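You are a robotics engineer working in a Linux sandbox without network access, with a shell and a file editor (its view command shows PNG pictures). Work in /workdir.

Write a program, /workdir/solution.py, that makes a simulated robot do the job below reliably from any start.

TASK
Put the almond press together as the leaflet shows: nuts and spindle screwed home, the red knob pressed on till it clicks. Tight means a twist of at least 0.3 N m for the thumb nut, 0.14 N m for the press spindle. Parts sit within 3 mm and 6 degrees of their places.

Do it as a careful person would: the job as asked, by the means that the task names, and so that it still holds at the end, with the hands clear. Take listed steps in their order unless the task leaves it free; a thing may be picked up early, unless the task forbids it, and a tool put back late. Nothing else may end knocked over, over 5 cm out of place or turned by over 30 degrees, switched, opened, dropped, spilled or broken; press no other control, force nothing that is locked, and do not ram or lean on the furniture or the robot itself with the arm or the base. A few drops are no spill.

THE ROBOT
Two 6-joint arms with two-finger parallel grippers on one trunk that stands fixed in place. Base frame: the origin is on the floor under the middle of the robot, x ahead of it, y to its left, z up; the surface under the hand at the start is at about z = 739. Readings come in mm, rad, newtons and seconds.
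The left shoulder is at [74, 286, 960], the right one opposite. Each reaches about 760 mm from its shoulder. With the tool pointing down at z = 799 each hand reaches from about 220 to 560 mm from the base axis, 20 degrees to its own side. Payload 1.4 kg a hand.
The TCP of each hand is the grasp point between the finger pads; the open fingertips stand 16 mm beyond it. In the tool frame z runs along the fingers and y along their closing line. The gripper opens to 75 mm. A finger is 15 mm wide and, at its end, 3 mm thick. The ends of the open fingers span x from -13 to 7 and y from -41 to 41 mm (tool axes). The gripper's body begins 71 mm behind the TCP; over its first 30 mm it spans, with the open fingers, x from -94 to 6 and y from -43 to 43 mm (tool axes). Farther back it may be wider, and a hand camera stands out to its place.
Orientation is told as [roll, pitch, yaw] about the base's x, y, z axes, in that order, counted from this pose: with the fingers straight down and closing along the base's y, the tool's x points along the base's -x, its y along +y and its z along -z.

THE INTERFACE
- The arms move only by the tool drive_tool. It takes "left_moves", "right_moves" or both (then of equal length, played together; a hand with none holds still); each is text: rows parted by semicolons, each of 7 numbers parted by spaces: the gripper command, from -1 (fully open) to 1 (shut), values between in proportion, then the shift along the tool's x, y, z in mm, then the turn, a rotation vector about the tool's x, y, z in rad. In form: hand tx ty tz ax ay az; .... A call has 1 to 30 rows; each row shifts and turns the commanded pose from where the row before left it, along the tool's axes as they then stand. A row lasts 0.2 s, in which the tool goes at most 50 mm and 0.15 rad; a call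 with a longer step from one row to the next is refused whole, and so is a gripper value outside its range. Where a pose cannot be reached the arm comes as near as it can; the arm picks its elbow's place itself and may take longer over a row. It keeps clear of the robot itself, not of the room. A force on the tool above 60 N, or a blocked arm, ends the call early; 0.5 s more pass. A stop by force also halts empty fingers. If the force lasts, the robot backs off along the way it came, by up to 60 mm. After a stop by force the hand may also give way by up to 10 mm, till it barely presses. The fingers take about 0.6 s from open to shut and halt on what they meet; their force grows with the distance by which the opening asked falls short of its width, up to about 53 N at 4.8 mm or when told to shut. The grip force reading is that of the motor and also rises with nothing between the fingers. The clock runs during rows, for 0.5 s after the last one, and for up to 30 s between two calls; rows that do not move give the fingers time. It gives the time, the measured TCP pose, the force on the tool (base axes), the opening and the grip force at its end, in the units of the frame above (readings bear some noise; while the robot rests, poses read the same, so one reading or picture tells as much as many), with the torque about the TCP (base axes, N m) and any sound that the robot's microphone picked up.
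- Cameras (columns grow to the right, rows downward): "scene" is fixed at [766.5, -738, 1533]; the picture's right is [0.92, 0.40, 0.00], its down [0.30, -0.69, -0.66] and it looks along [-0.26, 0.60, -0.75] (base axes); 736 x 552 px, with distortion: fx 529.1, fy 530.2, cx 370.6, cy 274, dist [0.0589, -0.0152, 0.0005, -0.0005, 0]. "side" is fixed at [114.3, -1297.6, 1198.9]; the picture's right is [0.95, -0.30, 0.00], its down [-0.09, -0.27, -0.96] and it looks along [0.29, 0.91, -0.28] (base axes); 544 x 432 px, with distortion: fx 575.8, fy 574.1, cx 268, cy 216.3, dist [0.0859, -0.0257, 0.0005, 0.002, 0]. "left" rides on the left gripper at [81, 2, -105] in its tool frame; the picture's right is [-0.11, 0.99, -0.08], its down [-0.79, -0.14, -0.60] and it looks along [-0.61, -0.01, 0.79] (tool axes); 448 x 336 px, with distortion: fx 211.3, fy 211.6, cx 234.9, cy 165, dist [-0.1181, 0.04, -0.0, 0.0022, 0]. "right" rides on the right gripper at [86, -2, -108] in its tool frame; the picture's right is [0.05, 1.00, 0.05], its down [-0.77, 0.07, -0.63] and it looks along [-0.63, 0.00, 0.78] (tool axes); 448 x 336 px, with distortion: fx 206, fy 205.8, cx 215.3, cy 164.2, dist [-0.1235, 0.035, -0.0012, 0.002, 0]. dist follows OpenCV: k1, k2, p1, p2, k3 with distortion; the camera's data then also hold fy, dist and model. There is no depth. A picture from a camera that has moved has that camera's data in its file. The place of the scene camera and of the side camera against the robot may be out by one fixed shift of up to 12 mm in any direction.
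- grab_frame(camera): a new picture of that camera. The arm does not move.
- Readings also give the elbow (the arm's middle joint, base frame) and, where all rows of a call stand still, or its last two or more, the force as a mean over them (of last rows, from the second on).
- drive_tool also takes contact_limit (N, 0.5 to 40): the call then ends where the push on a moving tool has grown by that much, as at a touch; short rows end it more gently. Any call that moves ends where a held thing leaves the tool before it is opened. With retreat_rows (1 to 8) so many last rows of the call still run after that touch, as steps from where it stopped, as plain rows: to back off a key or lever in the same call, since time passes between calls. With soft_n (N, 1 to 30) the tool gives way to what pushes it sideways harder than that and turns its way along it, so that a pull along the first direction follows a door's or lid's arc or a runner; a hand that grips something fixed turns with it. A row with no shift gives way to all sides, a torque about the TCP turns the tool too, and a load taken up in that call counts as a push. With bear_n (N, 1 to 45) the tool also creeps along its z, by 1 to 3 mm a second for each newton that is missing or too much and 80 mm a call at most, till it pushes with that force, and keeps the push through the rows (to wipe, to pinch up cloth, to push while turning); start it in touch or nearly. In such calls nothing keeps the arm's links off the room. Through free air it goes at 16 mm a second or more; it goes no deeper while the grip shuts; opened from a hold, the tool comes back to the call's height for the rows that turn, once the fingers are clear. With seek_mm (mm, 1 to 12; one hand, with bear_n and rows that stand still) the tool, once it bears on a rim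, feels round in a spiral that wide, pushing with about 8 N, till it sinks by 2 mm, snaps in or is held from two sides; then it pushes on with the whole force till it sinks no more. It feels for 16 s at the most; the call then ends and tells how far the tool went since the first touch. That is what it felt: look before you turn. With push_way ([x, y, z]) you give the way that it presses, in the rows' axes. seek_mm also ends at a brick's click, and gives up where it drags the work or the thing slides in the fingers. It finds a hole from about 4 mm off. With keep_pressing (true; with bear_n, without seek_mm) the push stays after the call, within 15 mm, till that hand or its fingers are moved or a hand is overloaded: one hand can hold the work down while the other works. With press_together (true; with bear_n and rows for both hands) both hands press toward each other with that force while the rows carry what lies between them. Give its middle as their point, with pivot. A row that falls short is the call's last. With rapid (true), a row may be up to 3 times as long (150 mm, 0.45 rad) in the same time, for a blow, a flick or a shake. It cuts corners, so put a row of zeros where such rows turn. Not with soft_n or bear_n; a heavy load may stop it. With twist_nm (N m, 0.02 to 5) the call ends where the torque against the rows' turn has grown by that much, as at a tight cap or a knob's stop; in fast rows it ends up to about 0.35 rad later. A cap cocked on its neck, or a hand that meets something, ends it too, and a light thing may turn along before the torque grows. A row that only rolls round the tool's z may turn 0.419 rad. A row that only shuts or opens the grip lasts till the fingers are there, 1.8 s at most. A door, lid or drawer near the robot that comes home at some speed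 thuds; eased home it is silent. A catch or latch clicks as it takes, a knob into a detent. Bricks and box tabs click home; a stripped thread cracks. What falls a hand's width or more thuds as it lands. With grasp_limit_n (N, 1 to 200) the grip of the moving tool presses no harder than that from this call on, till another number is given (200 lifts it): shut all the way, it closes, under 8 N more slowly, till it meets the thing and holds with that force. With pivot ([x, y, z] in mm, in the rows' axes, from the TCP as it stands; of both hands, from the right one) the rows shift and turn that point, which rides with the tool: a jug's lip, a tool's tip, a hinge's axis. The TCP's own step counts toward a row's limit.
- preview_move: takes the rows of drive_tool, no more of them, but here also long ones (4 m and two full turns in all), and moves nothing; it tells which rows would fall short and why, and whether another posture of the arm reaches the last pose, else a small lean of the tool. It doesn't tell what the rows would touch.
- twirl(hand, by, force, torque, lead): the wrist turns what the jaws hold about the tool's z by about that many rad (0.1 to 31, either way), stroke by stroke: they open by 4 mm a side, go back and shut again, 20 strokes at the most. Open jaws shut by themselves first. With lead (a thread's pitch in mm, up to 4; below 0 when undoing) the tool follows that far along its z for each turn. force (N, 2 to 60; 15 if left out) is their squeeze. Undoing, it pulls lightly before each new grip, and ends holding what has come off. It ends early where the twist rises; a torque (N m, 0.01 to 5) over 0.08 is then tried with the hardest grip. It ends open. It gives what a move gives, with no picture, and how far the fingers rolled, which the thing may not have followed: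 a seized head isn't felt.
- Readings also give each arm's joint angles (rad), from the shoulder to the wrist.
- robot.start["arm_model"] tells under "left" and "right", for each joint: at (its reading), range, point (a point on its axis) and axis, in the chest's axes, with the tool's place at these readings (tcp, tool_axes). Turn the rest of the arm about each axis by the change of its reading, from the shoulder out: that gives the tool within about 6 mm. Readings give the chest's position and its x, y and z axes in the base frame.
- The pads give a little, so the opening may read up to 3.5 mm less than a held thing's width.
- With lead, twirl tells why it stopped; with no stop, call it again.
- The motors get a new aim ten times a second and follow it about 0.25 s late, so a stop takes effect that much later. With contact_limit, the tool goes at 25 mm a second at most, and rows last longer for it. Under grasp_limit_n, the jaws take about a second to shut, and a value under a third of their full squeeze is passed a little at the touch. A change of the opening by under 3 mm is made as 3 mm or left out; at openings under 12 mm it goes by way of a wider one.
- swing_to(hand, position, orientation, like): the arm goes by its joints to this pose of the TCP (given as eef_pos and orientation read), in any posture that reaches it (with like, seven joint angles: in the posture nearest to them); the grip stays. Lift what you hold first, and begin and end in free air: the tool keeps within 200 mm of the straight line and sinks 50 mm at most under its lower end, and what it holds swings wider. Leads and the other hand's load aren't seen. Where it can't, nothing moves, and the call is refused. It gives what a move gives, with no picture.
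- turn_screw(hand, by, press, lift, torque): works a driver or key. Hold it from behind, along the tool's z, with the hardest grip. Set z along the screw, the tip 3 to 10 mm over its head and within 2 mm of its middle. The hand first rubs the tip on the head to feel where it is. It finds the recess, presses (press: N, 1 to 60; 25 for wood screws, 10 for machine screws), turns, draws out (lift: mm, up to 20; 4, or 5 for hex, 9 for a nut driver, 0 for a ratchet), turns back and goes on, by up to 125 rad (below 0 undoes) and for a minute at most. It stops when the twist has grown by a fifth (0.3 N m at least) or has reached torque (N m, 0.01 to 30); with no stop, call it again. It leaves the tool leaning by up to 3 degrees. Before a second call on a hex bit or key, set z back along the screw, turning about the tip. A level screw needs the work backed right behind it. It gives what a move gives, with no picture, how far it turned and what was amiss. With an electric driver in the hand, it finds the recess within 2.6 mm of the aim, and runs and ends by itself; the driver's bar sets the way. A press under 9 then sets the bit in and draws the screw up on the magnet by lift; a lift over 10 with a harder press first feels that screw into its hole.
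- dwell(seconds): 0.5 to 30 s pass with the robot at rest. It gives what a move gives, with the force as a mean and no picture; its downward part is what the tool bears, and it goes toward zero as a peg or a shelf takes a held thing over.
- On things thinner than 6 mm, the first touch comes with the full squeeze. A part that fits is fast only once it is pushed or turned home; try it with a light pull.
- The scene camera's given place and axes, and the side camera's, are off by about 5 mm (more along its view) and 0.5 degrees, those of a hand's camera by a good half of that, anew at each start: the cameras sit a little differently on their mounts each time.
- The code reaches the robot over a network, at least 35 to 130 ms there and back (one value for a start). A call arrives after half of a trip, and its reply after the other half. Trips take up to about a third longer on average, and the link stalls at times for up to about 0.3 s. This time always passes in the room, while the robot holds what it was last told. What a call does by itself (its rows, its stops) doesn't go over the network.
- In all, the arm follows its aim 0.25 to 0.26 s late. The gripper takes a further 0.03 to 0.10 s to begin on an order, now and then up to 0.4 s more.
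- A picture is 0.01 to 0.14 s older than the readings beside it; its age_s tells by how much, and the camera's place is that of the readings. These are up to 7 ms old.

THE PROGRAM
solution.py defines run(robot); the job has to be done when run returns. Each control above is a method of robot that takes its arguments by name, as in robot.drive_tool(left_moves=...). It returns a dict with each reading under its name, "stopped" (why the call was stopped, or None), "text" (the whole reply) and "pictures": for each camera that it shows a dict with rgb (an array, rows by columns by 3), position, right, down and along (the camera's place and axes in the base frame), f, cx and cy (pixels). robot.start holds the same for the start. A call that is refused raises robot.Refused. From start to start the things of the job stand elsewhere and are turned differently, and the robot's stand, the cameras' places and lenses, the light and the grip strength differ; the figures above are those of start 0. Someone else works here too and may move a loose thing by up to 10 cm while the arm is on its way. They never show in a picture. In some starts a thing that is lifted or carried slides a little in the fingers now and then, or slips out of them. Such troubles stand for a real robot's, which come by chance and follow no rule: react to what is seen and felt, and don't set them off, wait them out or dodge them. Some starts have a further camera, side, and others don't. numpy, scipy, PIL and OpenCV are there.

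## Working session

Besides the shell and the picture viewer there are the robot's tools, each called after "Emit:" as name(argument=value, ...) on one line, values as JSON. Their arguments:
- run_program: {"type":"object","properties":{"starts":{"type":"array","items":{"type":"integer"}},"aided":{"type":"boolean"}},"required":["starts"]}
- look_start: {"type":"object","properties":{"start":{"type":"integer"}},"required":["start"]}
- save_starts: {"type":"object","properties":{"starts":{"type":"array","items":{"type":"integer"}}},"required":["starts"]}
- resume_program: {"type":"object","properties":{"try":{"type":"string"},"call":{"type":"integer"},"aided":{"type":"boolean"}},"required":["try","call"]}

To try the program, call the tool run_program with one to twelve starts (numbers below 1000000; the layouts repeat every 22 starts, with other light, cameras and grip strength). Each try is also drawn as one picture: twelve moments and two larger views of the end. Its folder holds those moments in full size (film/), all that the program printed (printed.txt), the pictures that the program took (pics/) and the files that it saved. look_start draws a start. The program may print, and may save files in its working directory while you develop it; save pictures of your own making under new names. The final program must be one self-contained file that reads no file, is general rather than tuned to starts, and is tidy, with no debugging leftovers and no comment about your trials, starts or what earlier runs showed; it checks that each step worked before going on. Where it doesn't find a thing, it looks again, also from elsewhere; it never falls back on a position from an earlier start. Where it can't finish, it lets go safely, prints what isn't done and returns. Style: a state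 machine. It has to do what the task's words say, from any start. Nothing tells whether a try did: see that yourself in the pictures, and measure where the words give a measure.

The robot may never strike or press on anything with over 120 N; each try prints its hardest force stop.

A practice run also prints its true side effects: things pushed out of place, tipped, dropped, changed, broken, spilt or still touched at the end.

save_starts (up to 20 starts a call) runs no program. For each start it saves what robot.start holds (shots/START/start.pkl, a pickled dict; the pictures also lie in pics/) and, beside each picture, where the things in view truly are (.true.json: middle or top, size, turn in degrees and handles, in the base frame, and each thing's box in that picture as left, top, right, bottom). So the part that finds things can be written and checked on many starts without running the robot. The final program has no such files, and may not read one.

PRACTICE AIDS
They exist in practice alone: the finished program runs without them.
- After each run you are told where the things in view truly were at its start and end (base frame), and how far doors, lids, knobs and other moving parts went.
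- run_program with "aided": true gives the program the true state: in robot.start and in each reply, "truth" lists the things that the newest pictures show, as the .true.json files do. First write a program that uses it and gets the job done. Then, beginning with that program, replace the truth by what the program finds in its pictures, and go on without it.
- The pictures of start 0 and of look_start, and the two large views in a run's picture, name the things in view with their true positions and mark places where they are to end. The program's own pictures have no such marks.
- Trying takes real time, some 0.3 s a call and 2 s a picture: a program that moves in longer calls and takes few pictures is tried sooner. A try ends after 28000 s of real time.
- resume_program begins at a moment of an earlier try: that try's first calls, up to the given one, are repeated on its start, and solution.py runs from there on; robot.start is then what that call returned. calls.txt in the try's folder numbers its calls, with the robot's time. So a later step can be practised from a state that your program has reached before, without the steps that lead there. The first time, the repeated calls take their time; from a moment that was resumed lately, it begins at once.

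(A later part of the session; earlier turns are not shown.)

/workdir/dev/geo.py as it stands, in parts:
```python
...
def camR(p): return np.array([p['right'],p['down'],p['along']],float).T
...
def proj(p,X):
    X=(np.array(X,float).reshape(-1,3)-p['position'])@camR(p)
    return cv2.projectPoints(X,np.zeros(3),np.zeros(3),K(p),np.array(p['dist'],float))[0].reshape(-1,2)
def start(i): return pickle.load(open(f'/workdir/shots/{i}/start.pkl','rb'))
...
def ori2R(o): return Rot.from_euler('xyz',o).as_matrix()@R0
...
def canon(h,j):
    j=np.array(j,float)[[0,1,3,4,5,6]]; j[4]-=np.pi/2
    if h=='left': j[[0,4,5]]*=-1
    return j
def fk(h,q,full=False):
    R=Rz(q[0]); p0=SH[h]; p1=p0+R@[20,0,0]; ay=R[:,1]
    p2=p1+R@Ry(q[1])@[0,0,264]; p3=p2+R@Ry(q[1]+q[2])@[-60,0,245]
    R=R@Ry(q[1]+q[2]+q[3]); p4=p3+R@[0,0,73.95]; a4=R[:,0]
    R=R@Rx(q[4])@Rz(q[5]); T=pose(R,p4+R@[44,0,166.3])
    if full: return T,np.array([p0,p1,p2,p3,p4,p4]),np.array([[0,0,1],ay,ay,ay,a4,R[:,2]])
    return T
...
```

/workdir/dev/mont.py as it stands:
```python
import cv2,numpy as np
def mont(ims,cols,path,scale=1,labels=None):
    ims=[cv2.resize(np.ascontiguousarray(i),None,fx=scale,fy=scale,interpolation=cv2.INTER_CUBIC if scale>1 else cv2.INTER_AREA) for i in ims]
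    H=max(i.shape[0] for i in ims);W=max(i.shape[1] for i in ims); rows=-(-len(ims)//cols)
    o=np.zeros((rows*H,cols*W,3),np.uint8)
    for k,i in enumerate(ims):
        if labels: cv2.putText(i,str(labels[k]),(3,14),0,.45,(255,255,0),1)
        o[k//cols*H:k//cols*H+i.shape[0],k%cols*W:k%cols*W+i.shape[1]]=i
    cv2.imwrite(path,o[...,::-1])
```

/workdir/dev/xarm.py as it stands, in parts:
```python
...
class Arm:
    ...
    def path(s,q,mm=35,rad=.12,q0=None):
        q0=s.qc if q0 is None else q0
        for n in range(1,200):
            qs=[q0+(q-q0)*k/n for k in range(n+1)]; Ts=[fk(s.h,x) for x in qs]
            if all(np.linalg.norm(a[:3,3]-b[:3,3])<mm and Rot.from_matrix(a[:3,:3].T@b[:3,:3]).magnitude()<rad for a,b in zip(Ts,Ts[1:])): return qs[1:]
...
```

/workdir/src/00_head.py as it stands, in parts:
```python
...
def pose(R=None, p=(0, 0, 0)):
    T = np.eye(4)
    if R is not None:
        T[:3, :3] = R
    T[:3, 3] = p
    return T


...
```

View /workdir/v/a.png

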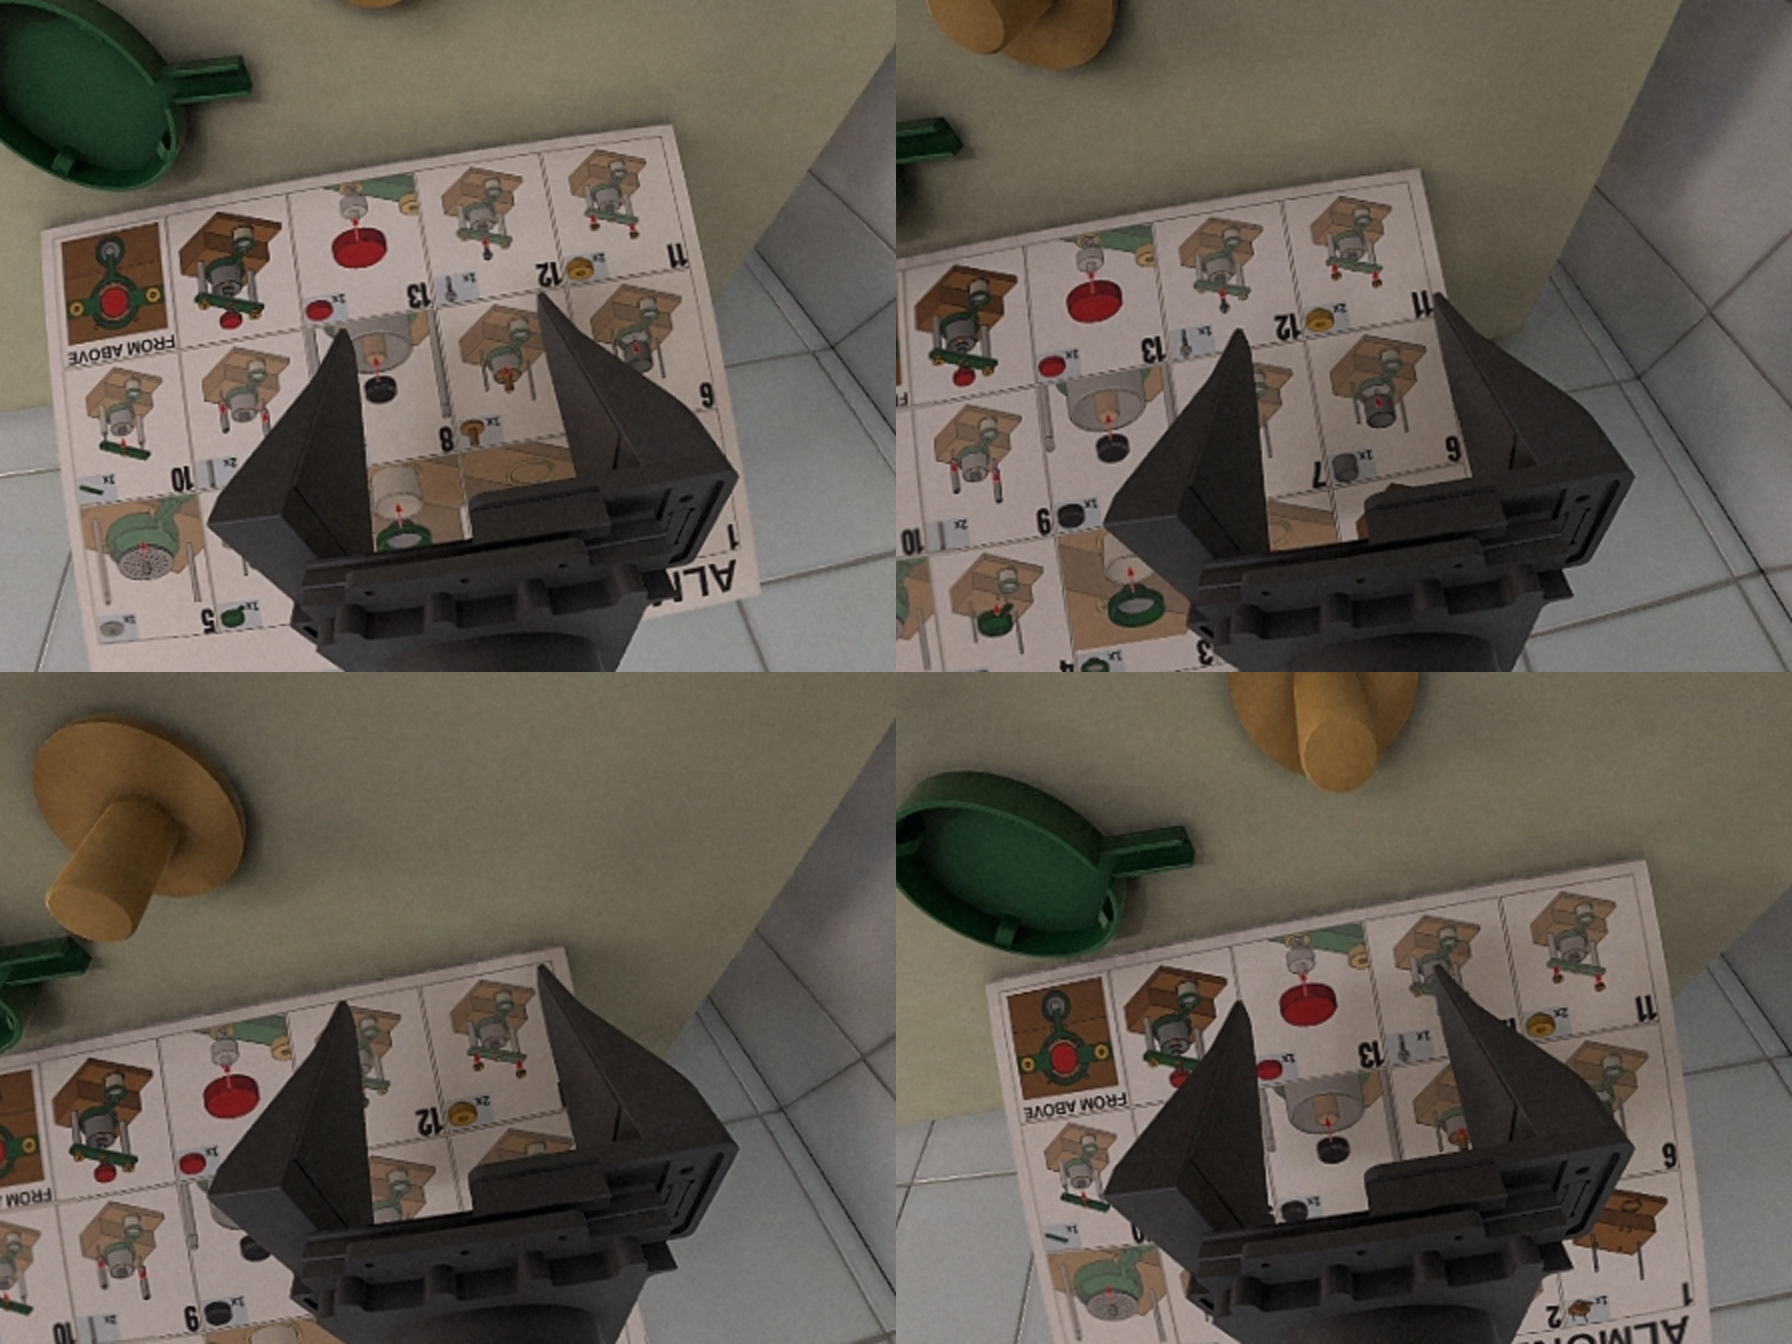

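View /workdir/v/b.png

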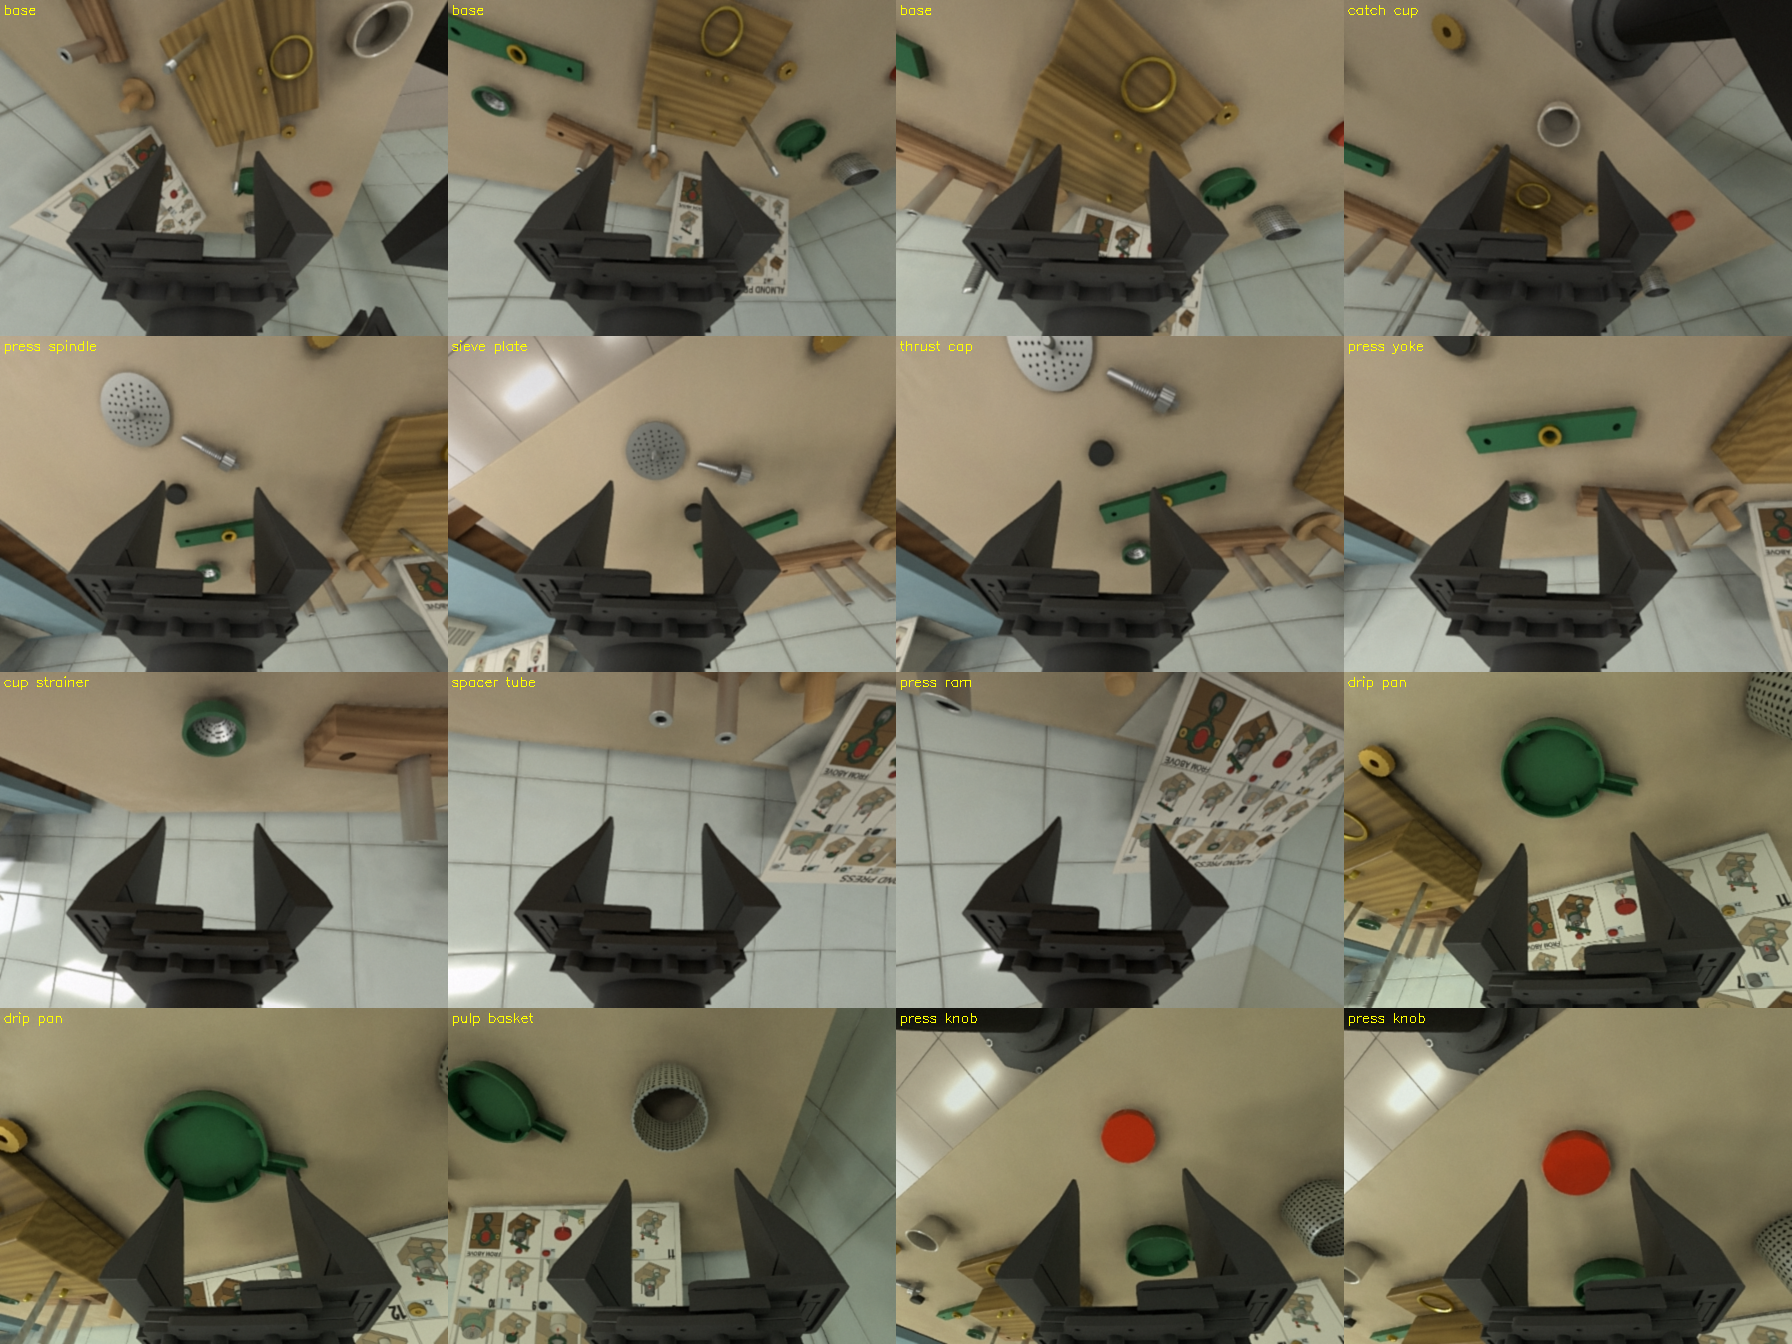

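```bash
cd /workdir && df -h . | tail -1; python3 -c "
import sys; sys.path.insert(0,'dev')
import cv2,pickle,geo
from mont import mont
S=pickle.load(open('runs/004_start11/shots.pkl','rb'))
ims=[S[i]['pic']['rgb'][::-1,::-1] for i in (41,44,47,50)]
s=geo.start(0)['pictures']
ims.append(cv2.resize(s['side']['rgb'][60:284,0:298],None,fx=1.5,fy=1.5,interpolation=cv2.INTER_CUBIC)); ims.append(s['scene']['rgb'][40:376,0:448])
import numpy as np
ims=[(255*(i/255.)**.6).astype('uint8') for i in ims]
mont(ims,3,'v/a.png',1.3)
"
```

```text
/dev/vda        252G  1.8G   80G   3% /
```

View /workdir/v/a.png

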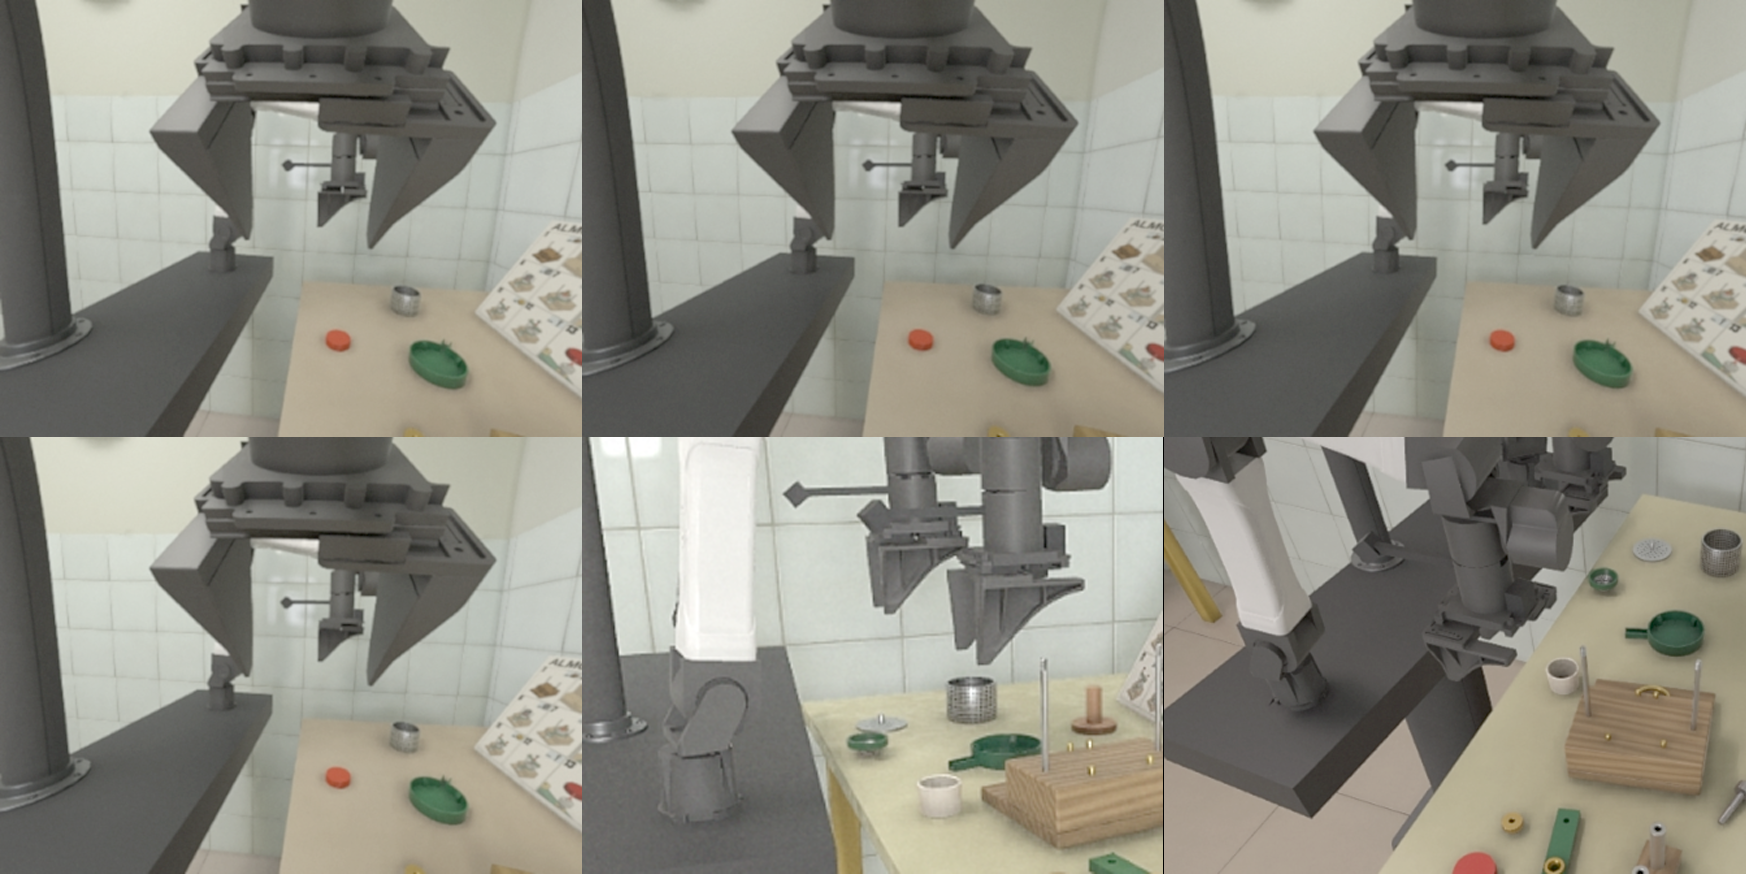

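```bash
cd /workdir && python3 -c "
import sys; sys.path.insert(0,'dev')
import cv2,pickle,geo,numpy as np
np.set_printoptions(precision=1,suppress=True)
s=geo.start(0)['pictures']; p=s['scene']
f=lambda x,y:((x-1164)/1.3,(y-437)/1.3+40)
for z in (893,):
  print(geo.onz(p,[f(1307,793),f(1428,655),f(1166,722),f(1378,555),f(1405,560),f(1298,690)],z))
print(geo.onz(p,[f(1309,816)],863),geo.onz(p,[f(1309,816)],853))
p=s['side']; g=lambda x,y:((x-582)/1.95,(y-437)/1.95+60)
def ony(uv,y):
    d=geo.ray(p,uv); o=np.array(p['position']); return o+d*((y-o[1])/d[:,1:2])
print(ony([g(985,662),g(1084,583),g(957,560),g(985,500),g(1035,500),g(1110,470),g(1080,488),g(1063,527),g(1070,555)],-270))
print(ony([g(783,493),g(808,493),g(796,481),g(796,506),g(890,490),g(933,490)],53))
print(ony([g(609,600)],0))
print(geo.start(0)['arm_model']['right'].keys() if hasattr(geo.start(0)['arm_model']['right'],'keys') else '')
print(geo.start(0)['text'][:1500])
im=cv2.resize(s['side']['rgb'][20:200,80:290],None,fx=5,fy=5,interpolation=cv2.INTER_CUBIC); cv2.imwrite('v/a.png',(255*(im[...,::-1]/255.)**.6).astype('uint8'))
"; ls runs/006_start0 runs/003_start0; cat solution.py
```

```text
[[ 219.9 -456.1  893. ]
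 [ 206.  -205.9  893. ]
 [ -11.1 -437.9  893. ]
 [  -3.1  -42.2  893. ]
 [  43.3  -35.7  893. ]
 [  94.1 -329.9  893. ]]
[[ 219.6 -468.1  863. ]] [[ 211.4 -464.   853. ]]
[[ 321.8 -270.   969.9]
 [ 420.  -270.  1040.6]
 [ 298.9 -270.  1066.9]
 [ 326.7 -270.  1120. ]
 [ 373.4 -270.  1119. ]
 [ 445.8 -270.  1144.6]
 [ 416.6 -270.  1128.9]
 [ 399.8 -270.  1093.8]
 [ 406.4 -270.  1067.6]]
[[ 163.4   53.  1106.9]
 [ 190.4   53.  1106.5]
 [ 178.5   53.  1119.8]
 [ 176.2   53.  1092.4]
 [ 282.2   53.  1108.6]
 [ 332.    53.  1107.8]]
[[ -22.7    0.  1002.3]]
dict_keys(['at', 'range', 'point', 'axis', 'slides', 'tcp', 'tool_axes'])
t: 0.0
left_eef_pos: [271.1, 53.1, 984.1]
left_orientation: [-0.002, -0.026, -0.014]
left_ft_force: [-0.7, 0.7, 0.0]
left_wrist_torque: [0.02, -0.05, 0.01]
left_opening: 75.0
left_finger_force: 0.0
left_joint angles: [0.778, 0.304, 0.0, 1.454, 1.365, 1.588, 0.764]
left_elbow: [130.1, 229.9, 1212.2]
right_eef_pos: [314.0, -242.7, 982.1]
right_orientation: [0.002, -0.01, 0.009]
right_ft_force: [0.2, -0.6, -0.1]
right_wrist_torque: [0.01, -0.02, -0.01]
right_opening: 75.0
right_finger_force: 0.1
right_joint angles: [0.19, 0.108, 0.0, 1.7, 1.321, 1.571, 0.182]
right_elbow: [108.1, -290.8, 1222.0]
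chest position: [0.0, 0.1, 960.1]
chest axes: [[1.0, -0.0001, 0.0], [0.0001, 1.0, 0.0], [0.0, 0.0, 1.0]]
runs/003_start0:
calls.txt
film
film.png
log.pkl
pics
printed.txt
solution.py

runs/006_start0:
calls.txt
film
film.png
log.pkl
pics
printed.txt
solution.py
import sys,time; sys.path.insert(0,'/workdir/dev')
from xarm import *
def run(robot):
    v={271.1:0,302.7:1,291.2:2,326.8:3}[robot.start['left_eef_pos'][0]]
    A=Arm(robot,'right'); A.sync(); A.go(tool([330,-330,960]),still=3); rng=np.random.default_rng(v); q0=A.q
    if v==0:
        for sg in(1,-1):
            A.goq(A.q+sg*.04,still=3)
            for k in range(22): A.send([A.qc+sg*.002],'inc')
        for sg in(1,-1):
            A.goq(A.q+sg*.04,still=3)
            for k in range(12): A.send([A.qc+sg*.002*j for j in range(1,5)],'ramp')
    if v in(1,2):
        for k in range(110):
            q=A.q; sg=np.where(abs(q-q0)>.05,np.sign(q0-q),rng.choice([-1,1],6)); a=sg*rng.uniform(.6,2.6,6)*DEAD
            A.send([q+a]*v+[q]*1,'pulse'); A.log[-1]+=(q,a)
    if v==3:
        for k in range(36):
            q=q0+rng.uniform(-.05,.05,6); n=(6,10,14)[k%3]
            A.send(A.path(q)+[q+(-1)**j*DEAD*f for j,f in enumerate(np.linspace(2,.7,n))]+[q],'deg%d'%n,rapid=True)
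    pickle.dump(A.log,open('log.pkl','wb'))
```

View /workdir/v/a.png

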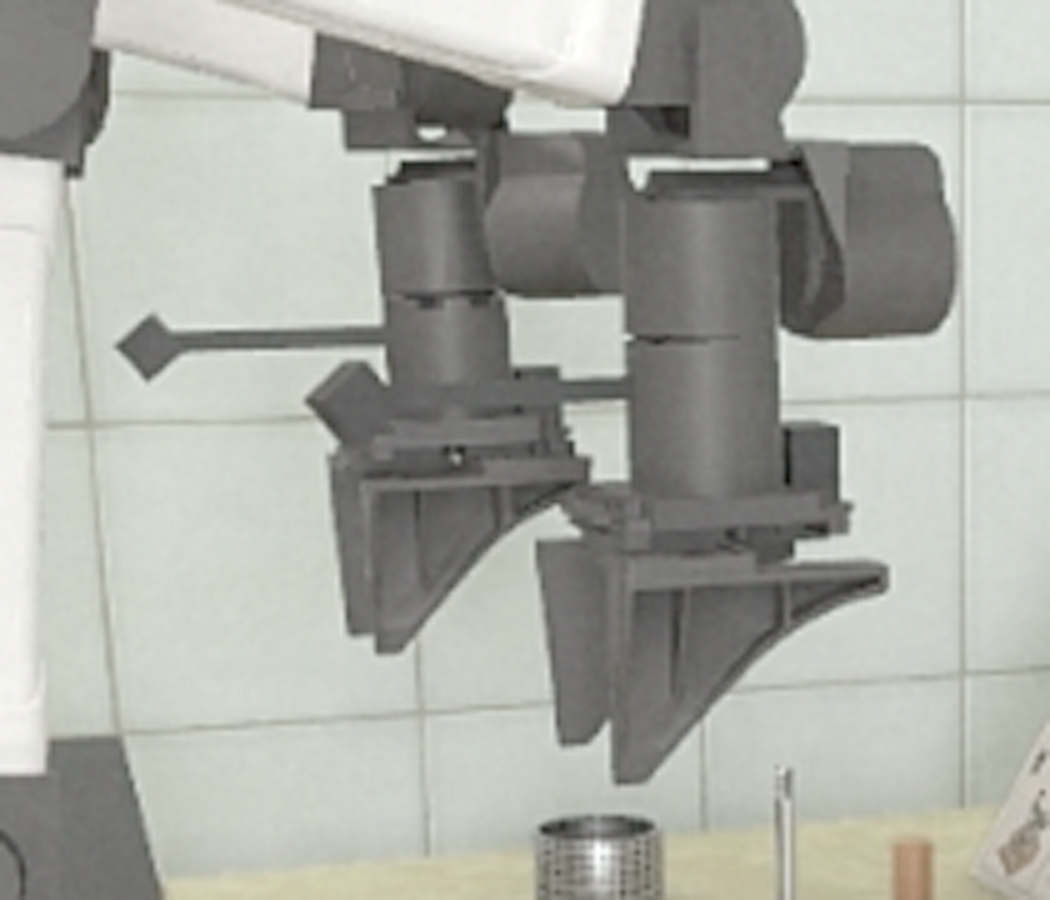

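```bash
cd /workdir && python3 -c "
import sys; sys.path.insert(0,'dev')
import cv2,pickle,geo,numpy as np
from mont import mont
ims=[]
for i,c in ((0,'scene'),(0,'side'),(3,'scene'),(7,'scene'),(12,'scene'),(15,'scene')):
    p=geo.start(i)['pictures'][c]; im=(255*(p['rgb']/255.)**.6).astype('uint8')
    X,Y,Z,Z0=180,440,860,825
    L=[((X,-Y,Z),(X,Y,Z)),((X,-Y,Z0),(X,Y,Z0)),((X,-Y,Z),(-100,-Y,Z)),((X,Y,Z),(-100,Y,Z)),((0,0,Z),(0,0,1400)),((60,-300,Z),(60,-300,960)),((60,300,Z),(60,300,960))]
    for a,b in L:
        u=geo.proj(p,np.linspace(a,b,30))
        for x in u:
            if abs(x).max()<2000: cv2.circle(im,tuple(int(v) for v in x.round()),1,(255,0,0),-1)
    ims.append(im)
mont(ims,3,'v/a.png',.8)
L=sum([pickle.load(open(f'runs/{r}/log.pkl','rb')) for r in ('003_start0','006_start0','006_start3')],[])
A=[];B=[]
for l in L:
    r=l[2]; 
    if len(l[1])!=6: continue
    q=geo.canon('right',r['right_joint angles']); J=geo.jac('right',q); tau=J.T@np.r_[np.array(r['right_ft_force'])*1e-3,r['right_wrist_torque']]; A.append(q-l[1]); B.append(tau)
A=np.array(A);B=np.array(B); ok=abs(A).max(1)<.1; A=A[ok];B=B[ok]
for j in range(6):
    k=np.polyfit(A[:,j],B[:,j],1); print(j,k.round(3),np.std(B[:,j]-np.polyval(k,A[:,j])).round(3))
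print(L[-1][2]['text'])
"
```

```text
0 [ 2.9505e+01 -2.4000e-02] 0.173
1 [17.44   0.204] 0.473
2 [50.035 -0.079] 0.661
3 [2.174 0.057] 0.642
4 [-2.411 -0.005] 0.148
5 [7.219e+00 7.000e-03] 0.044
t: 112.1
left_eef_pos: [326.8, 222.4, 990.7]
left_orientation: [-0.014, -0.009, -0.01]
left_ft_force: [-0.2, 0.5, -0.3]
left_wrist_torque: [0.02, 0.0, 0.0]
left_opening: 75.0
left_finger_force: 0.1
left_joint angles: [0.239, 0.175, 0.0, 1.592, 1.363, 1.559, 0.229]
left_elbow: [124.1, 284.0, 1220.1]
right_eef_pos: [308.4, -333.2, 942.5]
right_orientation: [0.047, 0.126, -0.003]
right_ft_force: [-0.2, -0.2, -0.3]
right_wrist_torque: [-0.02, -0.03, -0.05]
right_opening: 75.0
right_finger_force: 0.1
right_joint angles: [-0.133, 0.216, 0.0, 1.766, 1.29, 1.539, -0.127]
right_elbow: [136.0, -310.1, 1218.0]
right joints allow a turn about the tool's z of: [2.269, -1.92]
chest position: [0.1, 0.0, 960.0]
chest axes: [[1.0, 0.0, 0.0], [0.0, 1.0, 0.0], [0.0, 0.0, 1.0]]
```

View /workdir/v/a.png

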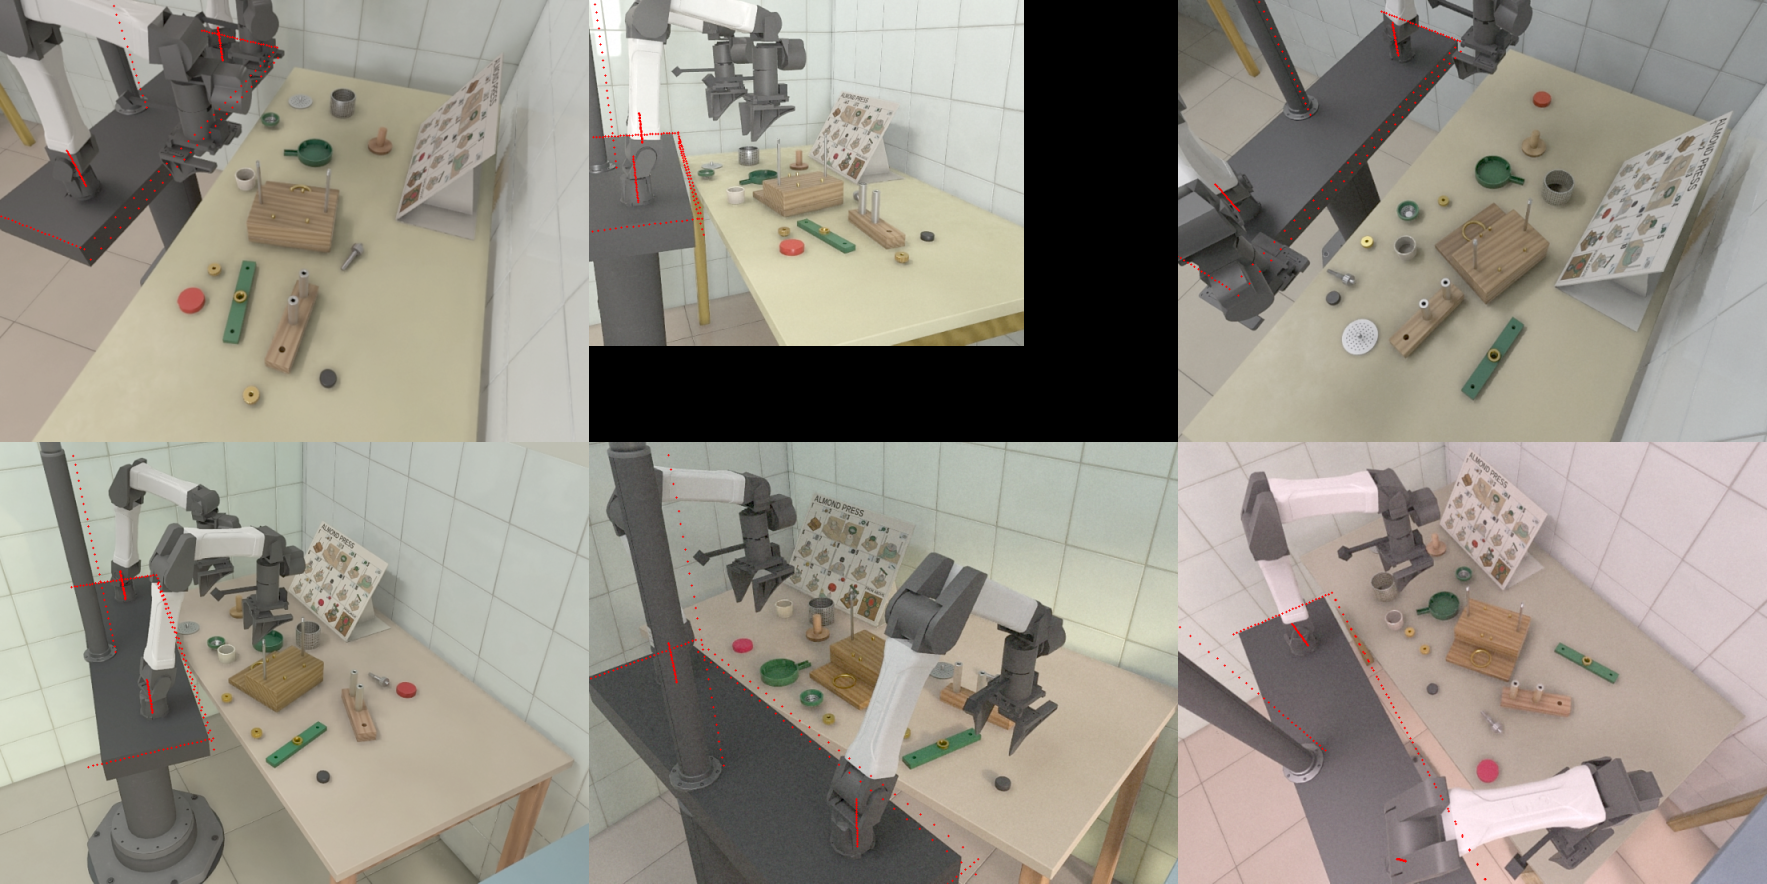

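```bash
cd /workdir
python3 -c "
import sys; sys.path.insert(0,'dev')
import cv2,pickle,geo,numpy as np
np.set_printoptions(precision=2,suppress=True,linewidth=200)
for run in ('003_start0','006_start0','006_start1'):
  L=pickle.load(open(f'runs/{run}/log.pkl','rb'))
  A=[];B=[]
  for l in L:
    r=l[2]; 
    if np.shape(l[1])!=(6,): continue
    q=geo.canon('right',r['right_joint angles']); J=geo.jac('right',q); tau=J.T@np.r_[np.array(r['right_ft_force'])*1e-3,r['right_wrist_torque']]; A.append(q-l[1]); B.append(tau)
  if not A: continue
  A=np.array(A);B=np.array(B)
  print(run,[(np.polyfit(A[:,j],B[:,j],1).round(1)[0],np.std(B[:,j]-np.polyval(np.polyfit(A[:,j],B[:,j],1),A[:,j])).round(3)) for j in range(6)])
  if run=='006_start0':
    for a,b,l in list(zip(A,B,L))[::6]: 
        r=l[2]; q2=geo.ik('right',geo.pose(geo.ori2R(r['right_orientation']),r['right_eef_pos']))
        print((a*1e3).round(),b,((q2-geo.canon('right',r['right_joint angles']))*1e3).round(1))
"
```

```text
003_start0 [(np.float64(30.9), np.float64(0.19)), (np.float64(6.4), np.float64(0.549)), (np.float64(78.1), np.float64(0.725)), (np.float64(11.3), np.float64(0.833)), (np.float64(5.7), np.float64(0.132)), (np.float64(6.1), np.float64(0.045))]
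006_start0 [(np.float64(28.2), np.float64(0.158)), (np.float64(27.4), np.float64(0.119)), (np.float64(24.1), np.float64(0.24)), (np.float64(-7.2), np.float64(0.188)), (np.float64(-7.7), np.float64(0.095)), (np.float64(8.4), np.float64(0.035))]
[  3. -14. -12.  17.   6.  15.] [-0.16 -0.61 -0.49  0.24  0.1   0.1 ] [-1.2  0.8 -1.1 -0.4 -1.5 -0.2]
[ -5. -22. -10. -23. -18. -14.] [-0.36 -0.53 -0.49 -0.    0.2  -0.14] [-1.4  0.6 -0.  -0.4  1.1  0.1]
[-10. -20. -13. -21. -17. -19.] [-0.31 -0.41 -0.15  0.19  0.14 -0.08] [ 0.   0.6  0.8 -0.2  0.   1.7]
[ -6. -20. -13. -21. -17. -17.] [-0.27 -0.49 -0.45  0.04  0.15 -0.14] [-0.9 -0.3  2.2 -0.   0.2  0.7]
[ 7. 18. 22. 17. 16. 15.] [ 0.31  0.63  0.54 -0.06 -0.18  0.17] [ 0.8  0.1  0.2 -1.1  0.5  0.4]
[ 9. 23. 20. 18. 19. 16.] [ 0.29  0.62  0.33 -0.24 -0.14  0.12] [ 0.4  1.  -0.6  2.   0.1 -0.1]
[12. 25. 22. 20. 21. 16.] [ 0.36  0.84  0.61 -0.15 -0.21  0.17] [ 0.2 -0.1 -0.4  0.2  0.8  0.5]
[ 6. 23. 20. 18. 19. 16.] [ 0.15  0.7   0.1  -0.47 -0.04  0.07] [ 1.6 -0.9  0.9 -1.4  0.7  0.7]
[ -9. -14. -15. -21. -21. -21.] [-0.15 -0.56 -0.57 -0.05  0.06 -0.08] [ 0.5 -0.9  0.4 -0.5 -0.2  1.3]
[ -8. -22. -12. -24. -18. -13.] [-0.38 -0.36 -0.13  0.12  0.26 -0.14] [ 0.3 -1.   2.5 -0.2  0.6 -0.6]
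[ 7. 21. 19. 20. 17. 13.] [ 0.09  0.73  0.87  0.12 -0.1   0.12] [-0.7 -1.3  0.9 -2.5 -0.4 -1. ]
[ 9. 27. 23. 19. 18. 17.] [ 0.16  0.76  0.38 -0.29 -0.08  0.14] [ 0.8  0.1  0.1 -0.2  0.4 -0.3]
[10. 29. 20. 18. 19. 17.] [ 0.23  0.82  0.56 -0.13 -0.13  0.13] [-0.4 -0.3  0.5  0.5 -0.7  0.6]
006_start1 [(np.float64(-7.7), np.float64(0.135)), (np.float64(12.7), np.float64(0.25)), (np.float64(33.4), np.float64(0.581)), (np.float64(3.2), np.float64(0.353)), (np.float64(6.0), np.float64(0.099)), (np.float64(5.5), np.float64(0.051))]
```

```bash
cd /workdir && python3 -c "
import sys; sys.path.insert(0,'dev')
import cv2,pickle,geo,numpy as np
from scipy.spatial.transform import Rotation as Rot
np.set_printoptions(precision=2,suppress=True,linewidth=200)
L=pickle.load(open(f'runs/006_start0/log.pkl','rb'))[5:]
for k,f in (('left_eef_pos',1),('left_orientation',1e3),('left_joint angles',1e3),('left_opening',1)): print(k,np.std([l[2][k] for l in L],0)*f)
S=pickle.load(open('runs/005_start9/shots.pkl','rb'))
for h in('left','right'):
  E=[];F=[]
  for s in S:
    if s['cam']!=h: continue
    r=s['read']; C=geo.pose(geo.camR(s['pic']),s['pic']['position'])
    for T,O in((geo.pose(geo.ori2R(r[h+'_orientation']),r[h+'_eef_pos']),E),(geo.fk(h,geo.canon(h,r[h+'_joint angles'])),F)):
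        M=np.linalg.inv(T)@C; O.append(np.r_[M[:3,3],Rot.from_matrix(M[:3,:3]).as_rotvec()*1e3])
  for O in (E,F): O=np.array(O); print(h,np.median(O,0),1.48*np.median(abs(O-np.median(O,0)),0),O.std(0))
print({k:v for k,v in S[0]['pic'].items() if k!='rgb'})
print(S[0]['read'].keys())
"
```

```text
left_eef_pos [0. 0. 0.]
left_orientation [0. 0. 0.]
left_joint angles [0. 0. 0. 0. 0. 0. 0.]
left_opening 0.0
left [  83.63   12.8  -106.19 -530.35 -568.86 1635.18] [0.08 0.18 0.19 0.85 1.16 0.5 ] [0.1  0.18 0.16 0.72 0.97 0.46]
left [  83.68   12.89 -106.18 -530.93 -568.74 1634.91] [0.17 0.26 0.22 1.1  0.99 1.  ] [0.15 0.23 0.25 0.93 0.77 0.91]
right [  89.67   -3.66 -111.85 -497.35 -456.91 1502.7 ] [0.21 0.22 0.15 0.59 0.94 0.68] [0.19 0.17 0.17 0.63 0.81 0.73]
right [  89.63   -3.67 -111.77 -497.47 -456.71 1502.42] [0.24 0.2  0.15 0.8  0.92 0.68] [0.24 0.18 0.17 0.99 0.84 1.  ]
{'position': array([ 115.5,  436.3, 1107. ]), 'right': array([-0.83,  0.55,  0.02]), 'down': array([0.44, 0.64, 0.63]), 'along': array([ 0.34,  0.53, -0.78]), 'f': 226.7, 'cx': 226.5, 'cy': 164.0, 'fy': 226.8, 'dist': array([-0.14,  0.05, -0.  , -0.  ,  0.  ]), 'model': 'radial', 'age_s': 0.034}
dict_keys(['stopped', 'text', 't', 'left_eef_pos', 'left_orientation', 'left_ft_force', 'left_mean force', 'left_wrist_torque', 'left_opening', 'left_finger_force', 'left_joint angles', 'left_elbow', 'right_eef_pos', 'right_orientation', 'right_ft_force', 'right_mean force', 'right_wrist_torque', 'right_opening', 'right_finger_force', 'right_joint angles', 'right_elbow', "right joints allow a turn about the tool's z of", 'chest position', 'chest axes', 'truth'])
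```

```bash
cd /workdir && cat > dev/fit4.py <<'E'
exec(open('/workdir/dev/fit0.py').read())
np.set_printoptions(precision=1)
def grav(h,q):
    T,P,A=geo.fk(h,q,True); m=[(P[2],1.2,2),(P[3],1.,3),(P[4]+T[:3,2]*50,1.,5)]
    return np.array([sum(np.cross(p-P[j],[0,0,-9.8e-3*w])@A[j] for p,w,k in m if j<k) for j in range(6)])
im=np.full((4*300,6*300,3),255,np.uint8)
for n,run in enumerate(('26','9','13','18')):
    SS=pickle.load(open(f'runs/005_start{run}/shots.pkl','rb'))
    for h in('left','right'):
        S=[s for s in SS if s['cam']==h and s.get('qc') is not None]
        Q=np.array([geo.canon(h,s['read'][h+'_joint angles']) for s in S]); E=(np.array([s['qc'] for s in S])-Q)*1e3; G=np.array([grav(h,q) for q in Q])
        for j in range(6):
            x=G[:,j]/[1,12,8,1.5,.5,1][j] if j in(1,2,3,4) else Q[:,j]/2
            for y in range(-40,41,10): cv2.line(im,(j*300+10,n*300+150-3*y),(j*300+290,n*300+150-3*y),(200,200,200) if y else (0,0,0))
            cv2.line(im,(j*300+150,n*300+20),(j*300+150,n*300+280),(200,200,200))
            for a,b in zip(x,E[:,j]): cv2.circle(im,(int(j*300+150+a*140),int(n*300+150-3*b)),3,(255,0,0) if h=='left' else (0,0,255),-1)
cv2.imwrite('v/a.png',cv2.resize(im,None,fx=.75,fy=.75,interpolation=cv2.INTER_AREA))
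E
python3 dev/fit4.py
```

```text
(no output)
```

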